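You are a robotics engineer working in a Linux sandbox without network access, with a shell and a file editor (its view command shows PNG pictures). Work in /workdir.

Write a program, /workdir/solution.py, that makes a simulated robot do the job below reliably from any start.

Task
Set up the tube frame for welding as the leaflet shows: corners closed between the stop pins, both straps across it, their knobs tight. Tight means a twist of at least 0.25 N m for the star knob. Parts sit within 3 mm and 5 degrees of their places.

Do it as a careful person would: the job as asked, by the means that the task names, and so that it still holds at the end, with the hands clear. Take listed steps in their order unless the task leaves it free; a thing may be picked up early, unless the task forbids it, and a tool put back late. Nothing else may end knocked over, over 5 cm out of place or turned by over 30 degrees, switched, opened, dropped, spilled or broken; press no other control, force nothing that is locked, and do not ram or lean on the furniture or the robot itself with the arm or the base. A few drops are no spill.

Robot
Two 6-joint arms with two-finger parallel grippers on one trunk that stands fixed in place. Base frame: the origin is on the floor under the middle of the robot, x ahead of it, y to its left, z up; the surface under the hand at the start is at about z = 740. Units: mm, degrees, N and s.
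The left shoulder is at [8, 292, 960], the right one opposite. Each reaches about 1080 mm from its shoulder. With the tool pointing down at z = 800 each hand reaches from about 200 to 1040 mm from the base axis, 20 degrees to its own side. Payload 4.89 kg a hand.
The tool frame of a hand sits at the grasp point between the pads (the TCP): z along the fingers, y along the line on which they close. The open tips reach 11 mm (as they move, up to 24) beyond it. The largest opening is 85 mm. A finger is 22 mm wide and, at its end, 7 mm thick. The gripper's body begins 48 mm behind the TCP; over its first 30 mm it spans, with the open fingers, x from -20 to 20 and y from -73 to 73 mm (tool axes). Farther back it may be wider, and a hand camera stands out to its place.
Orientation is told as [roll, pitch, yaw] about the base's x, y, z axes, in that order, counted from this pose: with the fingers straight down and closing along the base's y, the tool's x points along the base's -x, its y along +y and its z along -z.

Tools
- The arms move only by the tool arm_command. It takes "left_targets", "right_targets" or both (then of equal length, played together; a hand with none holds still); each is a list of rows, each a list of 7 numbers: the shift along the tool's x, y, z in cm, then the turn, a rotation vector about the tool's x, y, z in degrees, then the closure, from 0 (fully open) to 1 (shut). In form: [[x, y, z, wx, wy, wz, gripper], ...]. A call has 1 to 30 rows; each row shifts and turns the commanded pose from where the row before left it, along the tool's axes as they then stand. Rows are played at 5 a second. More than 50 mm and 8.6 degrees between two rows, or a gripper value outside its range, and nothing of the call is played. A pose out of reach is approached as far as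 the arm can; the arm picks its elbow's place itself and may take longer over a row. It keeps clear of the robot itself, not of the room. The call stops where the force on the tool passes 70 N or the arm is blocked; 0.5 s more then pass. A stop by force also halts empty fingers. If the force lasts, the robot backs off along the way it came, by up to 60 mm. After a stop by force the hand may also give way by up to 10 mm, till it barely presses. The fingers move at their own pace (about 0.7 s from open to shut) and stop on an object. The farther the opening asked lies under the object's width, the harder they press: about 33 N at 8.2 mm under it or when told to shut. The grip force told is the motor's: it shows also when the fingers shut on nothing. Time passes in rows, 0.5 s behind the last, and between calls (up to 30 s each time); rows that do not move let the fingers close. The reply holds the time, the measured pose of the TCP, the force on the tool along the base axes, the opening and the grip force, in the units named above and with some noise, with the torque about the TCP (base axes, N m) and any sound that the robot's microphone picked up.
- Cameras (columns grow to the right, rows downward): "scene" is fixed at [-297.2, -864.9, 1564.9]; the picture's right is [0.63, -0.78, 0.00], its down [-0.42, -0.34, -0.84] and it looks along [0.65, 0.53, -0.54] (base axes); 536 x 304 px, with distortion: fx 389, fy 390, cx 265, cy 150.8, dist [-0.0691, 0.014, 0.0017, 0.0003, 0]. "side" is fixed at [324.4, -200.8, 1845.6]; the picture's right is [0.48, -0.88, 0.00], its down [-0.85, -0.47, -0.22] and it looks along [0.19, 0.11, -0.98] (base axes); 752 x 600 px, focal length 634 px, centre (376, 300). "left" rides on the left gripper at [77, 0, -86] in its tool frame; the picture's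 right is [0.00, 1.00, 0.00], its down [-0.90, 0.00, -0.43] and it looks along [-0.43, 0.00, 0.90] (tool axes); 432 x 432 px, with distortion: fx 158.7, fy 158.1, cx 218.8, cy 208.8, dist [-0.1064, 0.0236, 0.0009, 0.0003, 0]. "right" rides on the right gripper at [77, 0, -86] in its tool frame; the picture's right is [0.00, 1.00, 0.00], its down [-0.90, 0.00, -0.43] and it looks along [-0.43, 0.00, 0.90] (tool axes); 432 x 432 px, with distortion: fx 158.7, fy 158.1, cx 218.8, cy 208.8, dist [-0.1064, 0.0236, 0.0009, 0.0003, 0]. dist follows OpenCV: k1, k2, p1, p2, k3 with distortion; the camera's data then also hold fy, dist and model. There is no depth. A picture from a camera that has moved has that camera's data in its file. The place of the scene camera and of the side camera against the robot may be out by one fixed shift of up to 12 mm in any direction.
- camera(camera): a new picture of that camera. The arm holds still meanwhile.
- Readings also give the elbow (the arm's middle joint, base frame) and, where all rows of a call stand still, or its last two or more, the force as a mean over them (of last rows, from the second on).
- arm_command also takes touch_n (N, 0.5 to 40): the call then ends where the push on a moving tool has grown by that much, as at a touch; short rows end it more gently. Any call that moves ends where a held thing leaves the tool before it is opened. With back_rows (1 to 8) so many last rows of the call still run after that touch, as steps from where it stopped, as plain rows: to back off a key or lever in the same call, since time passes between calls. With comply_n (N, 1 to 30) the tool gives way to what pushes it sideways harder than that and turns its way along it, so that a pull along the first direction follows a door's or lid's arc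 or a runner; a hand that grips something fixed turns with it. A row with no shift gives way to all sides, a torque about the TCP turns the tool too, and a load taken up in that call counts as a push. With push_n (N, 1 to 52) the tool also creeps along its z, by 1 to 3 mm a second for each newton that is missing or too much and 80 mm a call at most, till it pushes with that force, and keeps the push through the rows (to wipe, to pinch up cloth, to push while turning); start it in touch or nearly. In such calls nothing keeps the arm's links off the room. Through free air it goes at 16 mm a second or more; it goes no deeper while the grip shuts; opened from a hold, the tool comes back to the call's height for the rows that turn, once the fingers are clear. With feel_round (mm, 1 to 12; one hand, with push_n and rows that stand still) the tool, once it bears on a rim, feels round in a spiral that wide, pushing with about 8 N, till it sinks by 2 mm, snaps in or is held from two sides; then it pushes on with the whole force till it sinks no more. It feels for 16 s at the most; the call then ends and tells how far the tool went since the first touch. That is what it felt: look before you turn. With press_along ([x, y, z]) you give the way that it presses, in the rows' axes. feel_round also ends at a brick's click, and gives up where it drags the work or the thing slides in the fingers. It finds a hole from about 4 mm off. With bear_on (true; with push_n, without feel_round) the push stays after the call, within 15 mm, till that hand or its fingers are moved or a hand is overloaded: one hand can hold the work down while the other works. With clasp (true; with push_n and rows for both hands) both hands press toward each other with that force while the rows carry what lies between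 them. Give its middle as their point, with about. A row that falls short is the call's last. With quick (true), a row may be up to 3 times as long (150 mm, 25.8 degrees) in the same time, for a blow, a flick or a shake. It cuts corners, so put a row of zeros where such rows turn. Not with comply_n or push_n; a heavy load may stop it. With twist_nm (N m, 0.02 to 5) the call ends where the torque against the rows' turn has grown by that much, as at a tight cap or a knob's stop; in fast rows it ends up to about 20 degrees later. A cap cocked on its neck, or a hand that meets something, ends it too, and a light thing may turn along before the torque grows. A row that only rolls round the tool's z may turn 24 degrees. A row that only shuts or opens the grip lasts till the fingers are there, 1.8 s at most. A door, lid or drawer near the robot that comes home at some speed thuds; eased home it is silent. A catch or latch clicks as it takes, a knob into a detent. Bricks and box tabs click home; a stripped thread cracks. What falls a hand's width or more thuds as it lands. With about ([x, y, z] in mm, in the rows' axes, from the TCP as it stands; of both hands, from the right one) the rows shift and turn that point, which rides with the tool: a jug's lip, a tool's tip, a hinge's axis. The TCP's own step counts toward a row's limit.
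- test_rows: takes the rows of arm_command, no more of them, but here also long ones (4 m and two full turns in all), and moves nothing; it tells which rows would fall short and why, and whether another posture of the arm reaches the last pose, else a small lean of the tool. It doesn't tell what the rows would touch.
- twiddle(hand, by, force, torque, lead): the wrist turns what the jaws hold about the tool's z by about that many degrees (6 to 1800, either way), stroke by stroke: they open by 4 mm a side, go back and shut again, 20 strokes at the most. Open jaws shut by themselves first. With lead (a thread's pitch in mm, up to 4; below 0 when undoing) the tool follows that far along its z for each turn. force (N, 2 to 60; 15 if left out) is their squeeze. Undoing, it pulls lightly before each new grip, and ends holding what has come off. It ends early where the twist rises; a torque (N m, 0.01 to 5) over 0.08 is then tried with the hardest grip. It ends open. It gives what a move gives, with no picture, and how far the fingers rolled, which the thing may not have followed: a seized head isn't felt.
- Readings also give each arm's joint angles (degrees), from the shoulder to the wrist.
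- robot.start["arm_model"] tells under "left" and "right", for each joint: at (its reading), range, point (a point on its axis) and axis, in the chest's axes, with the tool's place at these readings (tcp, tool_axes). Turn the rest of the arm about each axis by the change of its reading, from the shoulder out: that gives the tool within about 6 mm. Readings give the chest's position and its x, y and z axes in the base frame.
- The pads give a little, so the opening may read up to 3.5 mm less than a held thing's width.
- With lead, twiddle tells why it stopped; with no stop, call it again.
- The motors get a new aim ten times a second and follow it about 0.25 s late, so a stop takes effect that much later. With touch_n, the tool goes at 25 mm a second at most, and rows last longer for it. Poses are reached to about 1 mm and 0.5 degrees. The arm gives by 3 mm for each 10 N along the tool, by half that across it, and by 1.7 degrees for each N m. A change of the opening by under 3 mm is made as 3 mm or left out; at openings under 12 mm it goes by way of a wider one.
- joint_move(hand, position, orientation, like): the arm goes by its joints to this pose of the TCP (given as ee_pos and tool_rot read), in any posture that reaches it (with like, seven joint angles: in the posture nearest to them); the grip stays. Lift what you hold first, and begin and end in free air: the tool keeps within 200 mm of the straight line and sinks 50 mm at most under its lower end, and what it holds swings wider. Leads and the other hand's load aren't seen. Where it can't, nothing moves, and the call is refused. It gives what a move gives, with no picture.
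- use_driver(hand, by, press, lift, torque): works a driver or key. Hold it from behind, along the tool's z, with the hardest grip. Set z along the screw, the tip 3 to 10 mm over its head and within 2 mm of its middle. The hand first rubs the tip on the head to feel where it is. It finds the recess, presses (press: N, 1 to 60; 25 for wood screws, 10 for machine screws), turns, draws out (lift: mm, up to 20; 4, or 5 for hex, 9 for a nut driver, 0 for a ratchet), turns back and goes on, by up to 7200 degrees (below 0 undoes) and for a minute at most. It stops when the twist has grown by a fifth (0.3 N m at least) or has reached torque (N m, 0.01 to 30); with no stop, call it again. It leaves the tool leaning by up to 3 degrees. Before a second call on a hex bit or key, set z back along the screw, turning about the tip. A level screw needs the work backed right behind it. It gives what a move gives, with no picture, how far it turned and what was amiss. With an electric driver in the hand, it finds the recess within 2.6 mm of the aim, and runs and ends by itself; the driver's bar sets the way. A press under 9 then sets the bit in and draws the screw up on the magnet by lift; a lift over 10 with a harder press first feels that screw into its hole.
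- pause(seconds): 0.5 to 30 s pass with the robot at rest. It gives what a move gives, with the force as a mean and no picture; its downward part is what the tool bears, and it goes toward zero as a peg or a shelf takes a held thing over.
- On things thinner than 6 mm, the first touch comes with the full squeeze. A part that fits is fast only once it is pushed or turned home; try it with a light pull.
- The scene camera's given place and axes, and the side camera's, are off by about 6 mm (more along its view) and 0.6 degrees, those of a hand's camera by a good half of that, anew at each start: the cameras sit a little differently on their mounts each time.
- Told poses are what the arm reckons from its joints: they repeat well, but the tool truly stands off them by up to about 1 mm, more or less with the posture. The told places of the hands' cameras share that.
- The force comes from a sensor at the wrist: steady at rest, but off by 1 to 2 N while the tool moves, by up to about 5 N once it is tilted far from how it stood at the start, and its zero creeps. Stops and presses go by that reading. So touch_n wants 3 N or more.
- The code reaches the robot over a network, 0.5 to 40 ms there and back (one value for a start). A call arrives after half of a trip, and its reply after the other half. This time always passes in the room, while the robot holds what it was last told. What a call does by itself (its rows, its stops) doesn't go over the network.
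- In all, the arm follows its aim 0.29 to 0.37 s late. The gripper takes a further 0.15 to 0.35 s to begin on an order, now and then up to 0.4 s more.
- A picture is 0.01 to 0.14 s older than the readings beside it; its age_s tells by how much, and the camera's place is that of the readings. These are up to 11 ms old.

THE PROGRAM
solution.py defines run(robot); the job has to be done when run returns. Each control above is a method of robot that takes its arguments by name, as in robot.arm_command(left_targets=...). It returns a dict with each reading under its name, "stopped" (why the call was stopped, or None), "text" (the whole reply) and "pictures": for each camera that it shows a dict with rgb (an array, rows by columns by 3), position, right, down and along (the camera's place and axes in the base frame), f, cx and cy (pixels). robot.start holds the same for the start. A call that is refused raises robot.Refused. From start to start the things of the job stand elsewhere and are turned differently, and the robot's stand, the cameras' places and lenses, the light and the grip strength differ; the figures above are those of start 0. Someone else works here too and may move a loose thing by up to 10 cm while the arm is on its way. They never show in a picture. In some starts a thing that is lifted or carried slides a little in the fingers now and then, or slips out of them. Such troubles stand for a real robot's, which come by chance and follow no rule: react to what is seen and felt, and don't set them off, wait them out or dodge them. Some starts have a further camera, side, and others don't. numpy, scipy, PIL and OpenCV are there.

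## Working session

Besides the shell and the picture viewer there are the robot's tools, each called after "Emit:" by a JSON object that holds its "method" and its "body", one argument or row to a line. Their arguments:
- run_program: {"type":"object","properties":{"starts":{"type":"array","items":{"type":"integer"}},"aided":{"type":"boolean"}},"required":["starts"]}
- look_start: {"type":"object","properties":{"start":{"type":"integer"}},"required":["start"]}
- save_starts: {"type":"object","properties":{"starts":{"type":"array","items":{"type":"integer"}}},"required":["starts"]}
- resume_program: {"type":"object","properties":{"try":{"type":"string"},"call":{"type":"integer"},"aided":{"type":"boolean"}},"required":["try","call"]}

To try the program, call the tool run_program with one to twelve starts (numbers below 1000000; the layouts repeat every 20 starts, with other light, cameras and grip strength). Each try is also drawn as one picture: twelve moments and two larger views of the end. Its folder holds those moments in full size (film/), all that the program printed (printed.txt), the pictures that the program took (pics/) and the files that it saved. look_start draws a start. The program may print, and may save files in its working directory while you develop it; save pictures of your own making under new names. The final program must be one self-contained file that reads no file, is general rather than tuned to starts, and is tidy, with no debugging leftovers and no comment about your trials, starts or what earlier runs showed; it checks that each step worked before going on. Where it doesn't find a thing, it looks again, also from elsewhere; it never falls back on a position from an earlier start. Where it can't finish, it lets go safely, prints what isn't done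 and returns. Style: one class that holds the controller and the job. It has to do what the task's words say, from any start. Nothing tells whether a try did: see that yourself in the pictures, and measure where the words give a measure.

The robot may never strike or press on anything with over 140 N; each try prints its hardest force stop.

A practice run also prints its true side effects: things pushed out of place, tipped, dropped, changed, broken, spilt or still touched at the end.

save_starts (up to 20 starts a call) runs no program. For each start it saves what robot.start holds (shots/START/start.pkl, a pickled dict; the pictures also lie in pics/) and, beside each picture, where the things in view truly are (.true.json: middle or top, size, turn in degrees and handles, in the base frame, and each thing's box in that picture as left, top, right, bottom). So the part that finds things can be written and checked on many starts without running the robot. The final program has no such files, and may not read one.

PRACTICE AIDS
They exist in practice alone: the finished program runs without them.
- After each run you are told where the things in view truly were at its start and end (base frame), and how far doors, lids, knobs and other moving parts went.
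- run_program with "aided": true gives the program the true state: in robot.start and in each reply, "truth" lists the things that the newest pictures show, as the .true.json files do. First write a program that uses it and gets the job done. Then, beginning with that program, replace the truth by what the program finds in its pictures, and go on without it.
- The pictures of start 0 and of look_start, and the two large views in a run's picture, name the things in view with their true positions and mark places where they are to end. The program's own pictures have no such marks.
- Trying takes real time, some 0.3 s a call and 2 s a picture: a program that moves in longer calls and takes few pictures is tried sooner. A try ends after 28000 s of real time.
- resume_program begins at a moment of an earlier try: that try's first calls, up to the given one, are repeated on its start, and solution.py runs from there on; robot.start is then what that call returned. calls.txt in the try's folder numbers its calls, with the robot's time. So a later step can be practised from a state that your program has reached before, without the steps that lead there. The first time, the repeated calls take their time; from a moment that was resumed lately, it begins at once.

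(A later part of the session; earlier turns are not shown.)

View /workdir/v/side0.png

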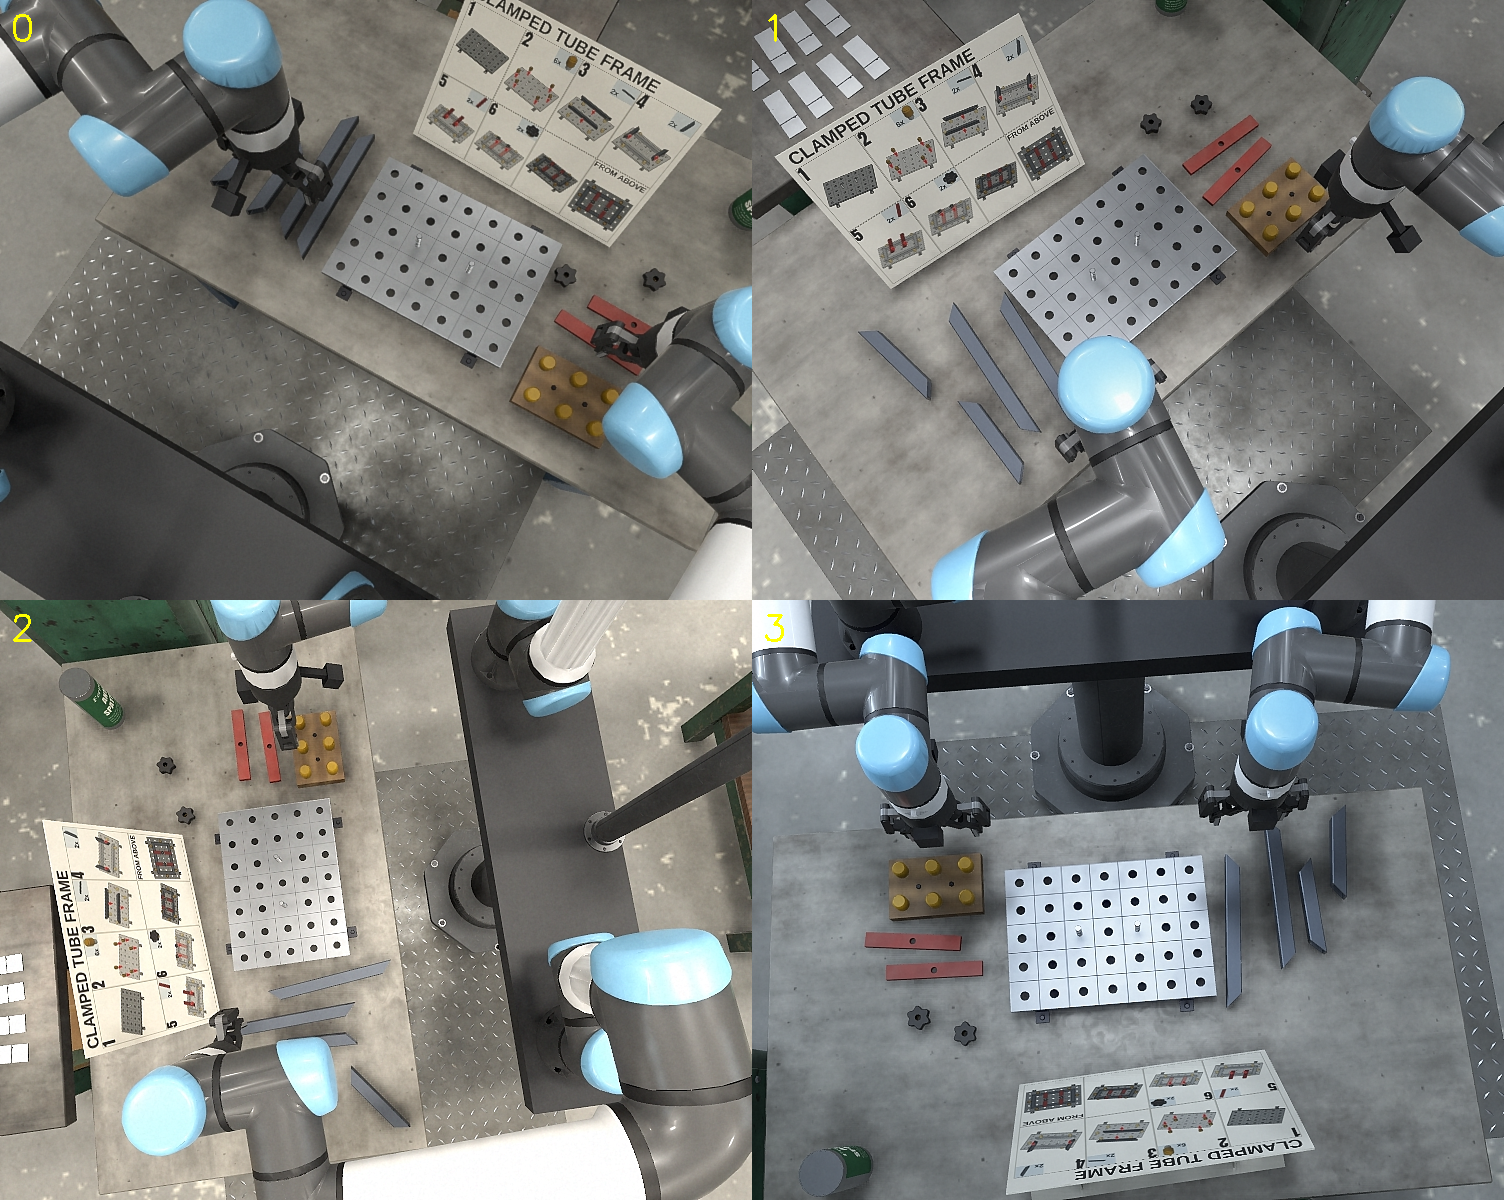

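View /workdir/v/side1.png

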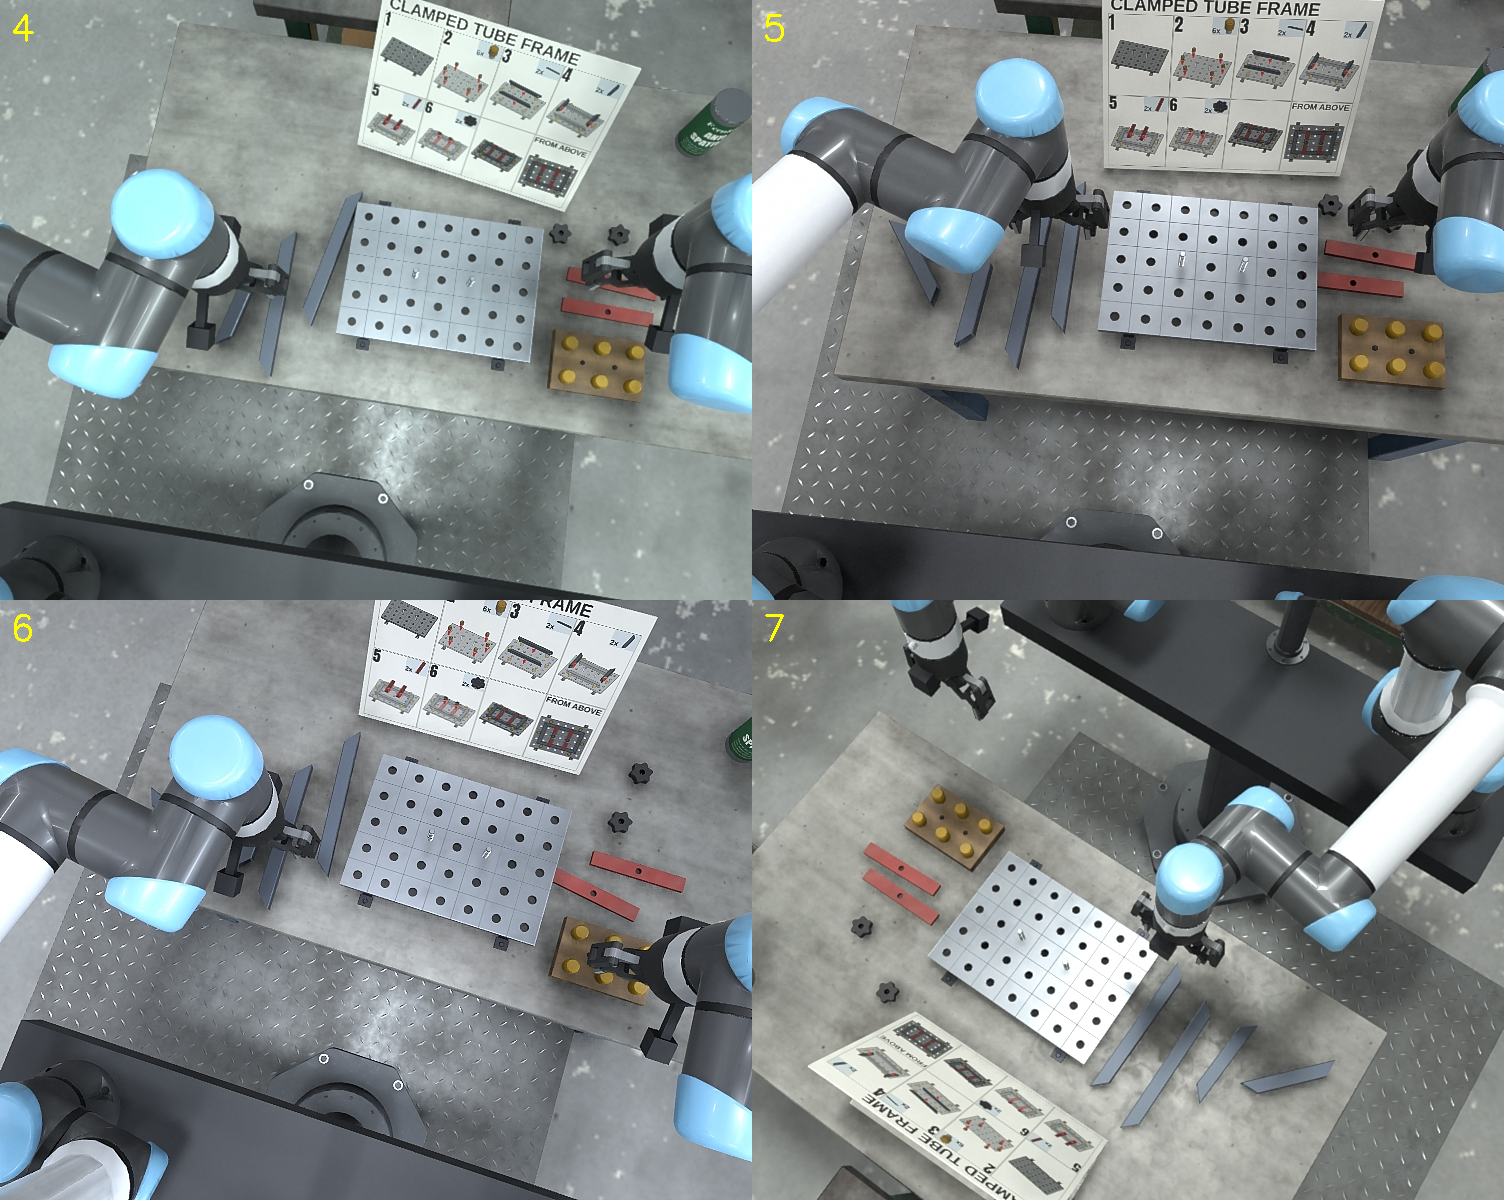

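```bash
cd /workdir; cat > tr.py <<'E'
import json,glob
def truth(s):
    out={}
    for f in glob.glob(f'/workdir/shots/{s}/pics/*.true.json'):
        for t in json.load(open(f))['things']:
            out[(t['name'],tuple(t.get('centre',t.get('top'))))]=t
    return [out[k] for k in sorted(out)]
E
python3 -c "
from tr import *
sz=set()
for s in range(20):
    T=truth(s)
    line=''
    pins=[t for t in T if t['name']=='stop pin']
    import numpy as np
    print(s,'pins',len(pins),np.mean([t['centre'] for t in pins],0).round(),pins[0]['yaw'],end=' | ')
    for t in T:
        sz.add((t['name'],tuple(t['size']),tuple(t['foot_top_z']),t['tilt']))
        if t['name']!='stop pin': print(t['name'].split()[0][:2]+t['name'].split()[-1][:1],int(t['centre'][0]),int(t['centre'][1]),int(t['yaw']),end=' | ')
    print()
print(sz)
"
```

```text
0 pins 6 [ 555. -440.  766.] -90.0 | cls 669 -450 -96 | cls 726 -490 -92 | lot 684 94 0 | lot 702 139 0 | sht 660 196 176 | sht 674 272 168 | stk 746 -346 -96 | stk 816 -487 -93 | 
1 pins 6 [ 655. -340.  766.] -90.0 | cls 758 -334 -84 | cls 818 -348 -93 | lot 717 171 -7 | lot 760 246 -5 | sht 666 309 178 | sht 876 354 -173 | stk 902 -372 -73 | stk 934 -272 -62 | 
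2 pins 6 [ 505. -290.  766.] -90.0 | cls 612 -313 -88 | cls 677 -327 -90 | lel 904 85 -84 | lot 538 234 6 | lot 629 305 2 | sht 475 494 -52 | sht 585 358 178 | stk 815 -175 -79 | stk 848 -297 -11 | 
3 pins 6 [ 555. -340.  766.] -90.0 | cls 650 -385 -97 | cls 704 -348 -92 | lot 614 268 0 | lot 675 178 -6 | sht 547 382 173 | sht 644 319 -178 | stk 786 -374 -56 | stk 819 -296 -64 | 
4 pins 6 [ 555. -440.  766.] -90.0 | cls 657 -453 -92 | cls 712 -458 -95 | lot 583 153 0 | lot 685 69 -11 | sht 570 221 167 | sht 691 353 160 | stk 791 -350 154 | stk 805 -459 -62 | 
5 pins 6 [ 505. -440.  766.] -90.0 | cls 618 -381 -92 | cls 673 -418 -96 | lel 904 -144 -87 | lot 555 161 -4 | lot 622 101 -1 | sht 530 245 175 | sht 588 356 -145 | stk 735 -443 118 | stk 756 -340 -93 | 
6 pins 6 [ 555. -340.  766.] -90.0 | cls 665 -294 -99 | cls 728 -360 -90 | lot 598 259 2 | lot 684 187 6 | sht 563 436 68 | sht 600 310 -180 | stk 803 -305 105 | stk 903 -318 -8 | 
7 pins 6 [ 605. -340.  766.] -90.0 | cls 730 -374 -88 | cls 775 -340 -90 | lot 727 180 -1 | lot 756 262 -1 | sht 655 450 -43 | sht 693 335 176 | stk 864 -357 90 | stk 933 -238 -46 | 
8 pins 6 [ 605. -290.  766.] -90.0 | cls 728 -269 -87 | cls 778 -326 -88 | lot 672 214 4 | lot 738 278 3 | sht 644 350 171 | sht 702 467 13 | stk 845 -352 -64 | stk 877 -246 -99 | 
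9 pins 6 [ 555. -290.  766.] -90.0 | cls 656 -321 -79 | cls 728 -244 -92 | lot 591 222 -9 | lot 597 317 1 | sht 577 460 -3 | sht 675 395 -179 | stk 804 -244 -75 | stk 910 -238 -36 | 
10 pins 6 [ 605. -340.  766.] -90.0 | cls 706 -315 -87 | cls 766 -309 -100 | lot 661 237 -1 | lot 680 168 9 | sht 675 311 166 | sht 791 451 -65 | stk 837 -412 -91 | stk 842 -268 -90 | 
11 pins 6 [ 605. -440.  766.] -90.0 | cls 721 -428 -98 | cls 784 -441 -96 | lot 658 72 -3 | lot 737 141 0 | sht 609 314 18 | sht 646 211 -170 | stk 848 -371 -102 | stk 853 -461 162 | 
12 pins 6 [ 555. -390.  766.] -90.0 | cls 662 -347 -78 | cls 735 -381 -85 | lot 647 124 3 | lot 674 192 8 | sht 566 364 -5 | sht 590 268 -178 | stk 805 -316 -124 | stk 823 -439 25 | 
13 pins 6 [ 505. -290.  766.] -90.0 | cls 590 -301 -90 | cls 647 -264 -87 | lot 572 288 1 | lot 617 225 7 | sht 580 455 158 | sht 587 352 -178 | stk 717 -290 44 | stk 717 -219 -77 | 
14 pins 6 [ 605. -240.  766.] -90.0 | cls 701 -232 -99 | cls 764 -225 -92 | lot 682 263 5 | lot 726 367 1 | sht 619 544 51 | sht 711 413 179 | stk 844 -153 -74 | stk 886 -255 8 | 
15 pins 6 [ 605. -340.  766.] -90.0 | cls 704 -354 -98 | cls 781 -330 -97 | lot 676 167 4 | lot 733 266 1 | sht 595 324 175 | sht 630 418 26 | stk 892 -199 -99 | stk 910 -276 -88 | 
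16 pins 6 [ 605. -240.  766.] -90.0 | cls 716 -258 -94 | cls 774 -237 -89 | lot 677 351 3 | lot 700 277 -11 | sht 602 406 178 | sht 617 529 127 | stk 837 -147 99 | stk 859 -278 -84 | 
17 pins 6 [ 605. -340.  766.] -90.0 | cls 698 -276 -95 | cls 782 -345 -86 | lot 660 247 -2 | lot 742 187 2 | sht 572 428 -56 | sht 626 302 175 | stk 839 -257 -96 | stk 861 -396 -111 | 
18 pins 6 [ 655. -240.  766.] -90.0 | cls 763 -214 -81 | cls 829 -223 -83 | lot 780 268 6 | lot 781 330 1 | sht 667 421 -179 | sht 678 556 99 | stk 891 -191 -88 | stk 939 -287 122 | 
19 pins 6 [ 605. -390.  766.] -90.0 | cls 699 -403 -90 | cls 752 -371 -95 | lot 662 112 4 | lot 714 195 -8 | sht 650 260 -180 | sht 671 384 137 | stk 848 -328 -94 | stk 955 -385 -79 | 
{('stop pin', (25.0, 25.0, 41.0), (745.0, 786.0), 0), ('leaflet', (420.0, 193.0, 265.0), (740.0, 1005.0), 0), ('long mitered tube', (273.0, 25.0, 25.0), (740.0, 765.0), 0), ('short mitered tube', (173.0, 25.0, 25.0), (740.0, 765.0), 0), ('clamp strap', (168.0, 26.0, 10.0), (740.0, 750.0), 0), ('star knob', (41.0, 37.0, 23.0), (740.0, 763.0), 0)}
```

Emit:
{"method": "look_start", "body": {
  "start": 5
}}

```text
time_s: 0.0
left_ee_pos: [553.6, 87.7, 1020.2]
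left_tool_rot: [0.0, 0.0, 0.0]
left_contact_force: [0.0, 0.0, 0.0]
left_wrist_torque: [0.0, 0.0, 0.0]
left_opening: 85.0
left_finger_force: 0.0
left_joint angles: [20.9, 14.1, 0.0, 92.2, 106.3, 90.0, 20.9]
left_elbow: [153.9, 377.0, 1372.1]
right_ee_pos: [590.2, -356.1, 1010.3]
right_tool_rot: [-0.1, 0.0, 0.4]
right_contact_force: [0.0, 0.0, 0.0]
right_wrist_torque: [0.0, 0.0, 0.0]
right_opening: 85.0
right_finger_force: 0.0
right_joint angles: [-7.6, 6.4, 0.0, 103.0, 109.4, 90.1, -8.0]
right_elbow: [108.1, -418.9, 1382.1]
chest position: [-0.1, -0.0, 960.0]
chest axes: [[1.0, 0.0, 0.0], [0.0, 1.0, 0.0], [0.0, 0.0, 1.0]]
pictures: runs/002_start5/pics/000_scene.png, runs/002_start5/pics/000_right.png, runs/002_start5/pics/000_left.png, runs/002_start5/pics/000_side.png
```

View /workdir/runs/002_start5/pics/000_side.png

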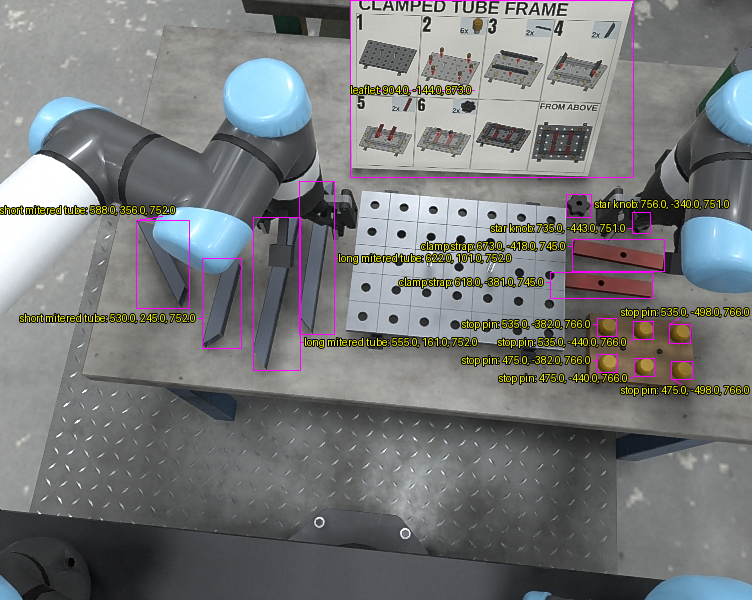

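```bash
cd /workdir; ls -R runs; cat shots/5/pics/000_side.true.json | python3 -c "
import json,sys
for t in json.load(sys.stdin)['things']: 
    if t['name']=='leaflet': print(t)"; grep -l leaflet shots/*/pics/*.true.json;  python3 -c "
from tr import *
for s in (2,5):
  for t in truth(s):
    if t['name']=='leaflet': print(t)"; python3 -c "
import pickle,cv2,numpy as np
ims=[]
for s in range(8,20):
    d=pickle.load(open(f'shots/{s}/start.pkl','rb'))
    im=d['pictures']['side']['rgb'][:,:,::-1].copy()
    cv2.putText(im,str(s),(10,40),0,1.2,(0,255,255),2)
    ims.append(cv2.resize(im,None,fx=.62,fy=.62,interpolation=cv2.INTER_AREA))
cv2.imwrite('v/sideb.png',np.vstack([np.hstack(ims[4*k:4*k+4]) for k in range(3)]))
"
```

```text
runs:
002_start5

runs/002_start5:
pics

runs/002_start5/pics:
000_left.json
000_left.png
000_right.json
000_right.png
000_scene.json
000_scene.png
000_side.json
000_side.png
{'name': 'leaflet', 'centre': [904.0, -144.0, 873.0], 'size': [420.0, 193.0, 265.0], 'yaw': -87.0, 'tilt': 0, 'foot_top_z': [740.0, 1005.0], 'box': [350, 0, 633, 177]}
shots/2/pics/000_left.true.json
shots/2/pics/000_right.true.json
shots/2/pics/000_scene.true.json
shots/2/pics/000_side.true.json
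shots/5/pics/000_left.true.json
shots/5/pics/000_right.true.json
shots/5/pics/000_scene.true.json
shots/5/pics/000_side.true.json
{'name': 'leaflet', 'centre': [904.0, 85.0, 873.0], 'size': [420.0, 193.0, 265.0], 'yaw': -84.0, 'tilt': 0, 'foot_top_z': [740.0, 1005.0], 'box': [43, 210, 215, 334]}
{'name': 'leaflet', 'centre': [904.0, -144.0, 873.0], 'size': [420.0, 193.0, 265.0], 'yaw': -87.0, 'tilt': 0, 'foot_top_z': [740.0, 1005.0], 'box': [67, 249, 214, 393]}
```

View /workdir/v/sideb.png

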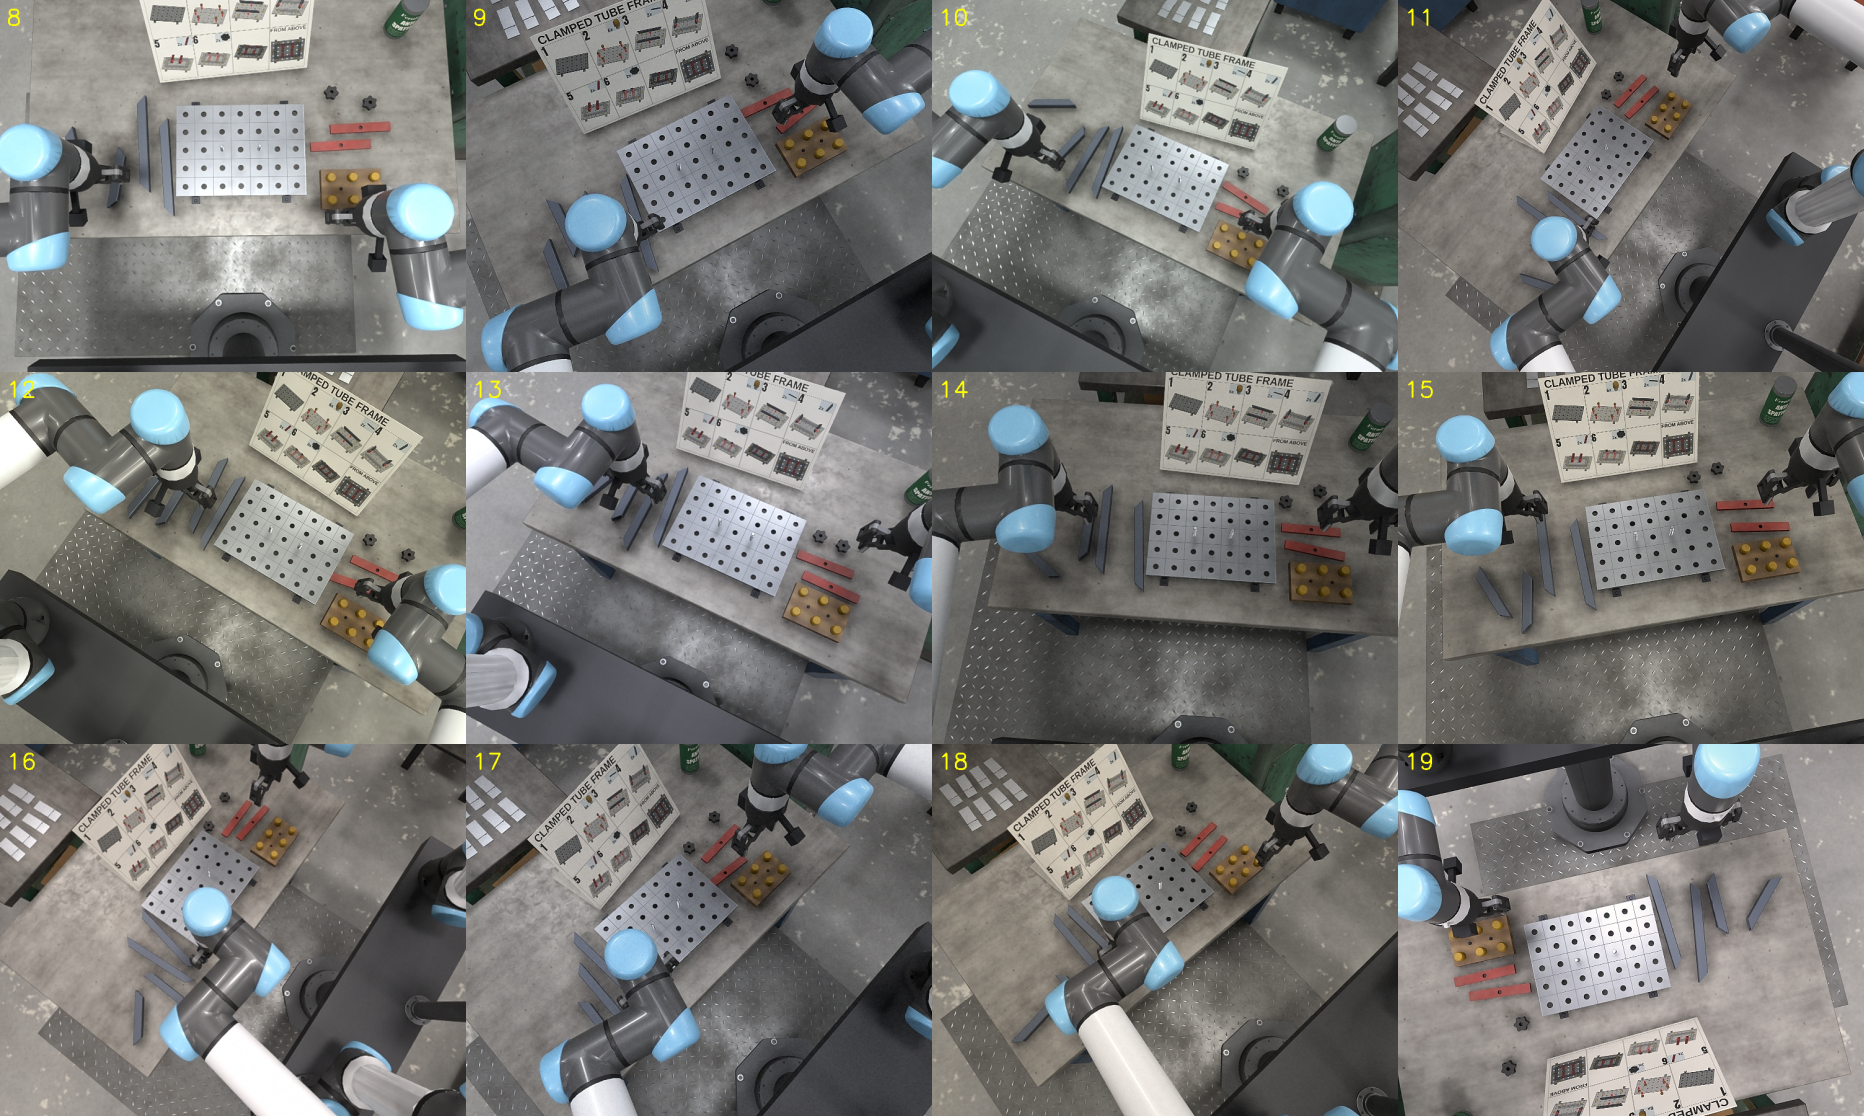

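```bash
cd /workdir; cat > base.py <<'E'
import numpy as np, cv2, pickle
from scipy.spatial.transform import Rotation as Rot
R0=np.diag([-1.,1.,-1.])
def rmat(rpy): return Rot.from_euler('xyz',rpy,degrees=True).as_matrix()@R0
class B:
    def __init__(s,robot):
        s.r=robot; s.last=robot.start; s.grip={'left':0.,'right':0.}; s.log=[]
    def pose(s,h): return np.array(s.last[h+'_ee_pos'],float), rmat(s.last[h+'_tool_rot'])
    def cmd(s,h,rows,**k):
        s.last=s.r.arm_command(**{h+'_targets':rows},**k); return s.last
    def move(s,h,p,rpy=None,grip=None,step=45,hold=0,**k):
        p0,Ra=s.pose(h); Rb=Ra if rpy is None else rmat(rpy)
        if grip is not None: s.grip[h]=grip
        d=np.array(p,float)-p0; w=Rot.from_matrix(Ra.T@Rb).as_rotvec()
        n=int(max(1,np.ceil(np.linalg.norm(d)/step),np.ceil(np.degrees(np.linalg.norm(w))/8)))
        rows=[]
        for i in range(n):
            Ri=Ra@Rot.from_rotvec(w*i/n).as_matrix()
            rows.append([*map(float,Ri.T@d/n/10),*map(float,np.degrees(w)/n),s.grip[h]])
        rows+=[[0,0,0,0,0,0,s.grip[h]]]*hold
        for i in range(0,len(rows),30):
            o=s.cmd(h,rows[i:i+30],**k)
            if o['stopped']: break
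        print('move',h,np.round(p,1),rpy,'->',o[h+'_ee_pos'],o[h+'_tool_rot'],'F',o[h+'_contact_force'],'T',o[h+'_wrist_torque'],'op',o[h+'_opening'],o[h+'_finger_force'],o['stopped'],'t',o['time_s'])
        return o
    def snap(s,c,tag=''):
        o=s.r.camera(camera=c); pic=dict(o['pictures'][c]); pic['tag']=tag; pic['cam']=c
        pic['read']={k:v for k,v in s.last.items() if k!='pictures'}
        pic['read2']={k:v for k,v in o.items() if k!='pictures'}
        s.log.append(pic); return pic
    def save(s): pickle.dump(s.log,open('log.pkl','wb'))
E
cat > cam.py <<'E'
import numpy as np, cv2
def K(p): return np.array([[p['f'],0,p['cx']],[0,p.get('fy',p['f']),p['cy']],[0,0,1.]])
def D(p): return np.array(p.get('dist',np.zeros(5)),float)
def axes(p): return np.array([p['right'],p['down'],p['along']],float)
def proj(p,X):
    X=np.asarray(X,float); c=(X-np.array(p['position']))@axes(p).T
    x=c[...,0]/c[...,2]; y=c[...,1]/c[...,2]; k1,k2,p1,p2,k3=D(p); r=x*x+y*y
    g=1+k1*r+k2*r*r+k3*r**3
    return np.stack([p['f']*(x*g+2*p1*x*y+p2*(r+2*x*x))+p['cx'],p.get('fy',p['f'])*(y*g+p1*(r+2*y*y)+2*p2*x*y)+p['cy']],-1)
def ray(p,uv):
    n=cv2.undistortPointsIter(np.array(uv,float).reshape(-1,1,2),K(p),D(p),None,None,(3,50,1e-9)).reshape(-1,2)
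    return np.c_[n,np.ones(len(n))]@axes(p)
def back(p,uv,z):
    d=ray(p,uv); o=np.array(p['position']); return o+d*((z-o[2])/d[:,2:3])
def ortho(p,z,x0,x1,y0,y1,res=1.):
    xs=np.arange(x1,x0,-res); ys=np.arange(y1,y0,-res)
    G=np.stack(np.broadcast_arrays(xs[:,None],ys[None,:],z),-1)
    uv=proj(p,G).astype(np.float32)
    return cv2.remap(p['rgb'],uv[...,0],uv[...,1],cv2.INTER_CUBIC)
E
python3 -c "
import pickle
from cam import *
d=pickle.load(open('shots/5/start.pkl','rb'));p=d['pictures']['side']
for z in (760,770,780):print(back(p,[[375,205],[551,220],[364,316],[548,333],[458,267]],z))
print(back(p,[[352,167],[590,177]],745),back(p,[[357,0],[630,0]],1000))
"

```

```text
[[ 704.01668988   -8.17212398  760.        ]
 [ 703.34707327 -310.78041052  760.        ]
 [ 503.67390679   -8.5224156   760.        ]
 [ 502.25333231 -308.47415975  760.        ]
 [ 603.07172535 -156.9087457   760.        ]]
[[ 699.21342071   -8.62710125  770.        ]
 [ 698.55008215 -308.39825778  770.        ]
 [ 500.7489686    -8.97410868  770.        ]
 [ 499.34171284 -306.11362947  770.        ]
 [ 599.21487437 -155.96922999  770.        ]]
[[ 694.41015154   -9.08207853  780.        ]
 [ 693.75309102 -306.01610505  780.        ]
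 [ 497.82403042   -9.42580177  780.        ]
 [ 496.43009337 -303.75309919  780.        ]
 [ 595.35802339 -155.02971428  780.        ]]
[[ 781.64808001   40.1456957   745.        ]
 [ 800.32678277 -382.16843953  745.        ]] [[ 920.14957304   38.24286031 1000.        ]
 [ 957.13843779 -366.07669523 1000.        ]]
```

```bash
cd /workdir; cat base.py > solution.py; cat >> solution.py <<'E'
def run(robot):
    b=B(robot)
    print(robot.start.get('truth'))
    b.move('left',[550,300,1020],[0,0,0])
    o=b.move('right',[700,-200,1020],[0,-38,0]); print(o['text']); print(o.keys(), o['pictures'].keys())
    b.move('right',[760,-144,960],[0,-38,0]); b.snap('right','leaf')
    b.move('right',[872,-92,962],[0,-38,0]); b.snap('right','leaf2')
    b.move('right',[878,-250,962],[0,-38,0]); b.snap('right','leaf34')
    b.move('right',[818,-301,845],[0,-38,0]); b.snap('right','leaf8')
    b.move('right',[812,-190,845],[0,-38,0]); b.snap('right','leaf7')
    b.move('right',[805,-40,845],[0,-38,0]); b.snap('right','leaf56')
    b.move('right',[620,-155,950],[0,0,0]); b.snap('right','plate')
    b.move('right',[620,-155,870],[0,0,0]); b.snap('right','plate')
    b.move('right',[560,-205,830],[0,0,0]); b.snap('right','stud')
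    b.move('right',[560,-205,880],[0,-30,0])
    b.move('right',[620,-205,860],[0,-40,0]); b.snap('right','stud')
    b.move('right',[530,-440,900],[0,0,0]); b.snap('right','pins')
    b.move('right',[530,-440,820],[0,0,0]); b.snap('right','pins')
    b.move('right',[680,-400,800],[0,0,0]); b.snap('right','straps')
    b.move('right',[765,-443,790],[0,0,0]); b.snap('right','knob')
    b.move('right',[600,-443,1000],[0,0,0])
    b.move('left',[620,220,930],[0,0,0]); b.snap('left','tubes')
    b.move('left',[560,245,810],[0,0,0]); b.snap('left','tubes')
    b.move('left',[440,200,810],[0,0,0]); b.snap('left','tubes')
    b.save()
E
```

```text
(no output)
```

Emit:
{"method": "run_program", "body": {
  "starts": [5],
  "aided": true
}}

```text
start 5: the program ran to its end; ended at 31 s after 38 calls; force stops 0; side effects: none; picture: runs/003_start5/film.png
truly, at the start (base frame, mm): stop pin middle [475.0, -382.0, 766.0], turned -90.0 degrees; stop pin middle [475.0, -440.0, 766.0], turned -90.0 degrees; stop pin middle [475.0, -498.0, 766.0], turned -90.0 degrees; stop pin middle [535.0, -382.0, 766.0], turned -90.0 degrees; stop pin middle [535.0, -440.0, 766.0], turned -90.0 degrees; stop pin middle [535.0, -498.0, 766.0], turned -90.0 degrees; long mitered tube middle [622.0, 101.0, 752.0], turned -1.0 degrees; short mitered tube middle [530.0, 245.0, 752.0], turned 175.0 degrees; long mitered tube middle [555.0, 161.0, 752.0], turned -4.0 degrees; short mitered tube middle [588.0, 356.0, 752.0], turned -145.0 degrees; clamp strap middle [618.0, -381.0, 745.0], turned -92.0 degrees; clamp strap middle [673.0, -418.0, 745.0], turned -96.0 degrees; star knob middle [756.0, -340.0, 751.0], turned -93.0 degrees; star knob middle [735.0, -443.0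, 751.0], turned 118.0 degrees; leaflet middle [904.0, -144.0, 873.0], turned -87.0 degrees
truly, at the end (base frame, mm): stop pin middle [475.0, -382.0, 766.0], turned -90.0 degrees; stop pin middle [475.0, -440.0, 766.0], turned -90.0 degrees; stop pin middle [475.0, -498.0, 766.0], turned -90.0 degrees; stop pin middle [535.0, -382.0, 766.0], turned -90.0 degrees; stop pin middle [535.0, -440.0, 766.0], turned -90.0 degrees; stop pin middle [535.0, -498.0, 766.0], turned -90.0 degrees; long mitered tube middle [622.0, 101.0, 752.0], turned -1.0 degrees; short mitered tube middle [530.0, 245.0, 752.0], turned 175.0 degrees; long mitered tube middle [555.0, 161.0, 752.0], turned -4.0 degrees; short mitered tube middle [588.0, 356.0, 752.0], turned -145.0 degrees; clamp strap middle [618.0, -381.0, 745.0], turned -92.0 degrees; clamp strap middle [673.0, -418.0, 745.0], turned -96.0 degrees; star knob middle [756.0, -340.0, 751.0], turned -93.0 degrees; star knob middle [735.0, -443.0, 751.0], turned 118.0 degrees; anti spatter tin middle [970.0, -590.0, 815.0], turned -90.0 degrees
 t 6.1
move right [ 878 -250  962] [0, -38, 0] -> [878.2, -250.6, 962.1] [0.1, -38.2, 0.1] F [0.0, 1.8, -0.8] T [-0.13, -0.15, -0.17] op 85.0 0.1 None t 7.6
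move right [ 818 -301  845] [0, -38, 0] -> [818.5, -300.4, 844.8] [0.1, -38.3, 0.1] F [0.6, 1.0, -0.7] T [-0.05, -0.08, -0.09] op 85.0 0.0 None t 9.2
move right [ 812 -190  845] [0, -38, 0] -> [812.5, -190.3, 844.8] [-0.3, -37.9, -0.2] F [0.4, 0.6, -0.4] T [0.0, -0.08, -0.06] op 85.0 0.0 None t 10.5
move right [805 -40 845] [0, -38, 0] -> [804.1, -39.1, 845.5] [0.1, -37.5, 0.0] F [0.4, 1.0, -0.4] T [-0.06, -0.09, -0.09] op 85.0 0.0 None t 12.0
move right [ 620 -155  950] [0, 0, 0] -> [619.7, -156.8, 948.6] [0.3, -0.5, 0.1] F [-0.3, 0.0, -0.1] T [0.0, -0.05, -0.02] op 85.0 0.1 None t 13.9
move right [ 620 -155  870] [0, 0, 0] -> [619.6, -154.6, 870.6] [-0.2, 0.0, 0.2] F [-0.1, -0.5, 0.4] T [0.07, -0.04, 0.02] op 85.0 0.1 None t 15.0
move right [ 560 -205  830] [0, 0, 0] -> [559.8, -205.0, 830.1] [0.3, 0.3, -0.4] F [-0.1, -0.3, -0.1] T [0.04, -0.03, -0.01] op 85.0 0.1 None t 16.2
move right [ 560 -205  880] [0, -30, 0] -> [560.5, -205.1, 880.3] [-0.4, -30.2, 0.3] F [0.3, 0.7, -0.8] T [-0.04, -0.12, -0.07] op 85.0 0.1 None t 17.7
move right [ 620 -205  860] [0, -40, 0] -> [619.0, -203.9, 859.5] [0.2, -39.7, 0.0] F [0.1, 1.2, -1.1] T [-0.09, -0.19, -0.11] op 85.0 0.0 None t 18.8
move right [ 530 -440  900] [0, 0, 0] -> [530.7, -440.0, 899.9] [0.1, -0.5, 0.0] F [0.1, 0.2, -0.5] T [-0.04, 0.01, 0.0] op 85.0 0.1 None t 20.7
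move right [ 530 -440  820] [0, 0, 0] -> [529.0, -440.1, 820.1] [-0.1, 0.4, 0.0] F [0.1, -0.1, 0.3] T [0.01, 0.0, 0.0] op 85.0 0.0 None t 21.8
move right [ 680 -400  800] [0, 0, 0] -> [680.0, -400.0, 800.2] [-0.2, 0.1, 0.0] F [-0.1, -0.1, -0.2] T [0.02, -0.04, -0.02] op 85.0 0.0 None t 23.4
move right [ 765 -443  790] [0, 0, 0] -> [765.3, -443.7, 790.4] [0.3, -0.1, 0.0] F [-0.2, 0.0, -0.1] T [-0.01, -0.05, -0.01] op 85.0 0.0 None t 24.7
move right [ 600 -443 1000] [0, 0, 0] -> [599.7, -442.4, 999.1] [-0.2, -0.1, 0.0] F [0.3, -0.1, 0.2] T [0.02, 0.06, -0.02] op 85.0 0.1 None t 26.6
move left [620 220 930] [0, 0, 0] -> [620.1, 220.0, 930.2] [0.1, 0.1, 0.0] F [0.3, -0.1, 0.4] T [0.0, 0.04, 0.02] op 85.0 0.0 None t 28.1
move left [560 245 810] [0, 0, 0] -> [560.9, 244.1, 810.1] [0.0, 0.0, 0.0] F [0.4, -0.1, 0.3] T [0.02, 0.06, 0.0] op 85.0 0.0 None t 29.6
move left [440 200 810] [0, 0, 0] -> [439.0, 200.2, 809.8] [0.0, -0.1, 0.0] F [0.2, 0.2, 0.2] T [-0.03, 0.04, 0.02] op 85.0 0.1 None t 30.9
```

```bash
cd /workdir; ls runs/003_start5 runs/003_start5/pics runs/003_start5/film; head -c 7000 runs/003_start5/printed.txt | tail -c 4200; head runs/003_start5/calls.txt; cat > mont.py <<'E'
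import pickle,cv2,numpy as np,sys
def mont(ims,out,cols=3,f=1.):
    ims=[cv2.resize(np.ascontiguousarray(i[:,:,::-1]),None,fx=f,fy=f,interpolation=cv2.INTER_CUBIC if f>1 else cv2.INTER_AREA) for i in ims]
    H=max(i.shape[0] for i in ims); W=max(i.shape[1] for i in ims)
    ims=[cv2.copyMakeBorder(i,0,H-i.shape[0],0,W-i.shape[1],0) for i in ims]
    while len(ims)%cols: ims.append(ims[0]*0)
    cv2.imwrite(out,np.vstack([np.hstack(ims[i:i+cols]) for i in range(0,len(ims),cols)]))
E
python3 -c "
from mont import *
L=pickle.load(open('runs/003_start5/log.pkl','rb'))
mont([p['rgb'][70:320,60:380] for p in L[:6]],'v/a.png',2,2.6)
"
```

```text
runs/003_start5:
calls.txt
film
film.png
log.pkl
pics
printed.txt
solution.py

runs/003_start5/film:
00_0s.png
01_6s.png
02_6s.png
03_12s.png
04_12s.png
05_18s.png
06_18s.png
07_23s.png
08_23s.png
09_30s.png
10_30s.png
11_31s.png

runs/003_start5/pics:
000_left.json
000_left.png
000_right.json
000_right.png
000_scene.json
000_scene.png
000_side.json
000_side.png
004_right.json
004_right.png
007_right.json
007_right.png
009_right.json
009_right.png
011_right.json
011_right.png
013_right.json
013_right.png
016_right.json
016_right.png
018_right.json
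018_right.png
020_right.json
020_right.png
022_right.json
022_right.png
026_right.json
026_right.png
028_right.json
028_right.png
030_right.json
030_right.png
033_right.json
033_right.png
035_right.json
035_right.png
038_left.json
038_left.png
041_left.json
041_left.png
043_left.json
043_left.png
, 0.03, 0.0] op 85.0 0.0 None t 1.8
move right [ 700 -200 1020] [0, -38, 0] -> [699.6, -199.8, 1020.0] [0.0, -37.8, 0.0] F [-0.4, 1.2, -0.4] T [-0.09, -0.18, -0.1] op 85.0 0.0 None t 3.5
time_s: 3.5
left_ee_pos: [550.1, 300.6, 1019.9]
left_tool_rot: [0.0, 0.0, 0.0]
left_contact_force: [0.3, -0.5, -0.1]
left_wrist_torque: [0.07, 0.04, 0.01]
left_opening: 85.0
left_finger_force: 0.2
left_joint angles: [-1.7, 1.9, 0.0, 106.4, 108.3, 90.0, -1.7]
left_elbow: [73.8, 412.9, 1384.9]
right_ee_pos: [699.6, -199.8, 1020.0]
right_tool_rot: [0.0, -37.8, 0.0]
right_contact_force: [-0.4, 1.2, -0.4]
right_wrist_torque: [-0.09, -0.18, -0.1]
right_opening: 85.0
right_finger_force: 0.0
right_joint angles: [9.7, 15.9, 0.0, 108.0, 161.3, 95.9, 7.7]
right_elbow: [173.1, -393.9, 1369.0]
right joints allow a turn about the tool's z of: [160.0, -180.0]
chest position: [0.0, 0.1, 960.0]
chest axes: [[1.0, 0.0001, -0.0001], [-0.0001, 1.0, 0.0], [0.0001, 0.0, 1.0]]
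dict_keys(['stopped', 'text', 'time_s', 'left_ee_pos', 'left_tool_rot', 'left_contact_force', 'left_wrist_torque', 'left_opening', 'left_finger_force', 'left_joint angles', 'left_elbow', 'right_ee_pos', 'right_tool_rot', 'right_contact_force', 'right_wrist_torque', 'right_opening', 'right_finger_force', 'right_joint angles', 'right_elbow', "right joints allow a turn about the tool's z of", 'chest position', 'chest axes', 'truth', 'pictures']) dict_keys([])
move right [ 760 -144  960] [0, -38, 0] -> [760.6, -144.2, 960.2] [0.0, -38.2, 0.0] F [0.4, 1.4, -0.1] T [-0.1, -0.05, -0.1] op 85.0 0.0 None t 4.8
move right [872 -92 962] [0, -38, 0] -> [871.6, -91.8, 961.8] [-0.2, -37.8, 0.0] F [0.1, 1.1, -0.7] T [-0.06, -0.15, -0.1] op 85.0 0.0 None t 6.1
move right [ 878 -250  962] [0, -38, 0] -> [878.2, -250.6, 962.1] [0.1, -38.2, 0.1] F [0.0, 1.8, -0.8] T [-0.13, -0.15, -0.17] op 85.0 0.1 None t 7.6
move right [ 818 -301  845] [0, -38, 0] -> [818.5, -300.4, 844.8] [0.1, -38.3, 0.1] F [0.6, 1.0, -0.7] T [-0.05, -0.08, -0.09] op 85.0 0.0 None t 9.2
move right [ 812 -190  845] [0, -38, 0] -> [812.5, -190.3, 844.8] [-0.3, -37.9, -0.2] F [0.4, 0.6, -0.4] T [0.0, -0.08, -0.06] op 85.0 0.0 None t 10.5
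move right [805 -40 845] [0, -38, 0] -> [804.1, -39.1, 845.5] [0.1, -37.5, 0.0] F [0.4, 1.0, -0.4] T [-0.06, -0.09, -0.09] op 85.0 0.0 None t 12.0
move right [ 620 -155  950] [0, 0, 0] -> [619.7, -156.8, 948.6] [0.3, -0.5, 0.1] F [-0.3, 0.0, -0.1] T [0.0, -0.05, -0.02] op 85.0 0.1 None t 13.9
move right [ 620 -155  870] [0, 0, 0] -> [619.6, -154.6, 870.6] [-0.2, 0.0, 0.2] F [-0.1, -0.5, 0.4] T [0.07, -0.04, 0.02] op 85.0 0.1 None t 15.0
move right [ 560 -205  830] [0, 0, 0] -> [559.8, -205.0, 830.1] [0.3, 0.3, -0.4] F [-0.1, -0.3, -0.1] T [0.04, -0.03, -0.01] op 85.0 0.1 None t 16.2
move right [ 560 -205  880] [0, -30, 0] -> [560.5, -205.1, 880.3] [-0.4, -30.2, 0.3] F [0.3, 0.7, -0.8] T [-0.04, -0.12, -0.07] op 85.0 0.1 None t 17.7
move right [ 620 -205  860] [0, -40, 0] -> [619.0, -203.9, 859.5] [0.2, -39.7, 0.0] F [0.1, 1.2, -1.1] T [-0.09, -0.19, -0.11] op 85.0 0.0 None t 18.8
move right [ 530 -440  900] [0, 0, 0] -> [530.7, -440.0, 899.9] [0.1, -0.5, 0.0] F [0.1, 0.2, -0.5] T [-0.04, 0.01, 0.0] op 85.0 0.1 None t 20.7
move right [ 530 -440  820] [0, 0, 0] -> [529.0, -440.1, 820.1] [-0.1, 0.4, 0.0] F [0.1, -0.1, 0.3] T [0.01, 0.0, 0.0] op 85.0 0.0 None t 21.8
move right [ 680 -400  800] [0, 0, 0] -> [680.0, -400.0, 800.2] [-0.2, 0.1, 0.0] F [-0.1, -0.1, -0.2] T [0.02, -0.04, -0.02] op 85.0 0.0 None t 23.4
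move right [ 765 -443  790] [0, 0, 0] -> [765.3, -443.7, 790.4] [0.3, -0.1, 0.0] F [-0.2, 0.0, -0.1] T [-0.01, -0.05, -0.01] op 85.0 0.0 None t 24.7
move right [ 600 -443 1000] [0, 0, 0] -> [599.7, -442.4, 999.1] [-0.2, -0.1, 0.0] F [0.3, -0.1, 0.2] T [0.02, 0.06, -0.02] op 85.0 0.1 None t 26.6
move left [620 220 930] [0, 0, 0] -> [620.1, 220.0, 930.2] [0.1, 0.1, 0.0] F [0.3, -0.1, 0.4] T [0.0, 0.04, 0.02] op 85.0 0.0 None t 28.1
move left [560 245 810] [0, 0, 0] -> [560.9, 244.1, 810.1] [0.0, 0.0, 0.0] F [0.4, -0.1, 0.3] T [0.02, 0.06, 0.0] op 85.0 0.0 None t 29.6
move left [440 200 810] [0, 0, 0] -> [439.0, 200.2, 809.8] [0.0, -0.1, 0.0] F [0.2, 0.2, 0.2] T [-0.03, 0.04, 0.02] op 85.0 0.1 None t 30.9
1 1.8 s arm_command
2 3.5 s arm_command
3 4.8 s arm_command
4 4.8 s camera
5 6.1 s arm_command
6 6.1 s camera
7 7.6 s arm_command
8 7.6 s camera
9 9.2 s arm_command
10 9.2 s camera
```

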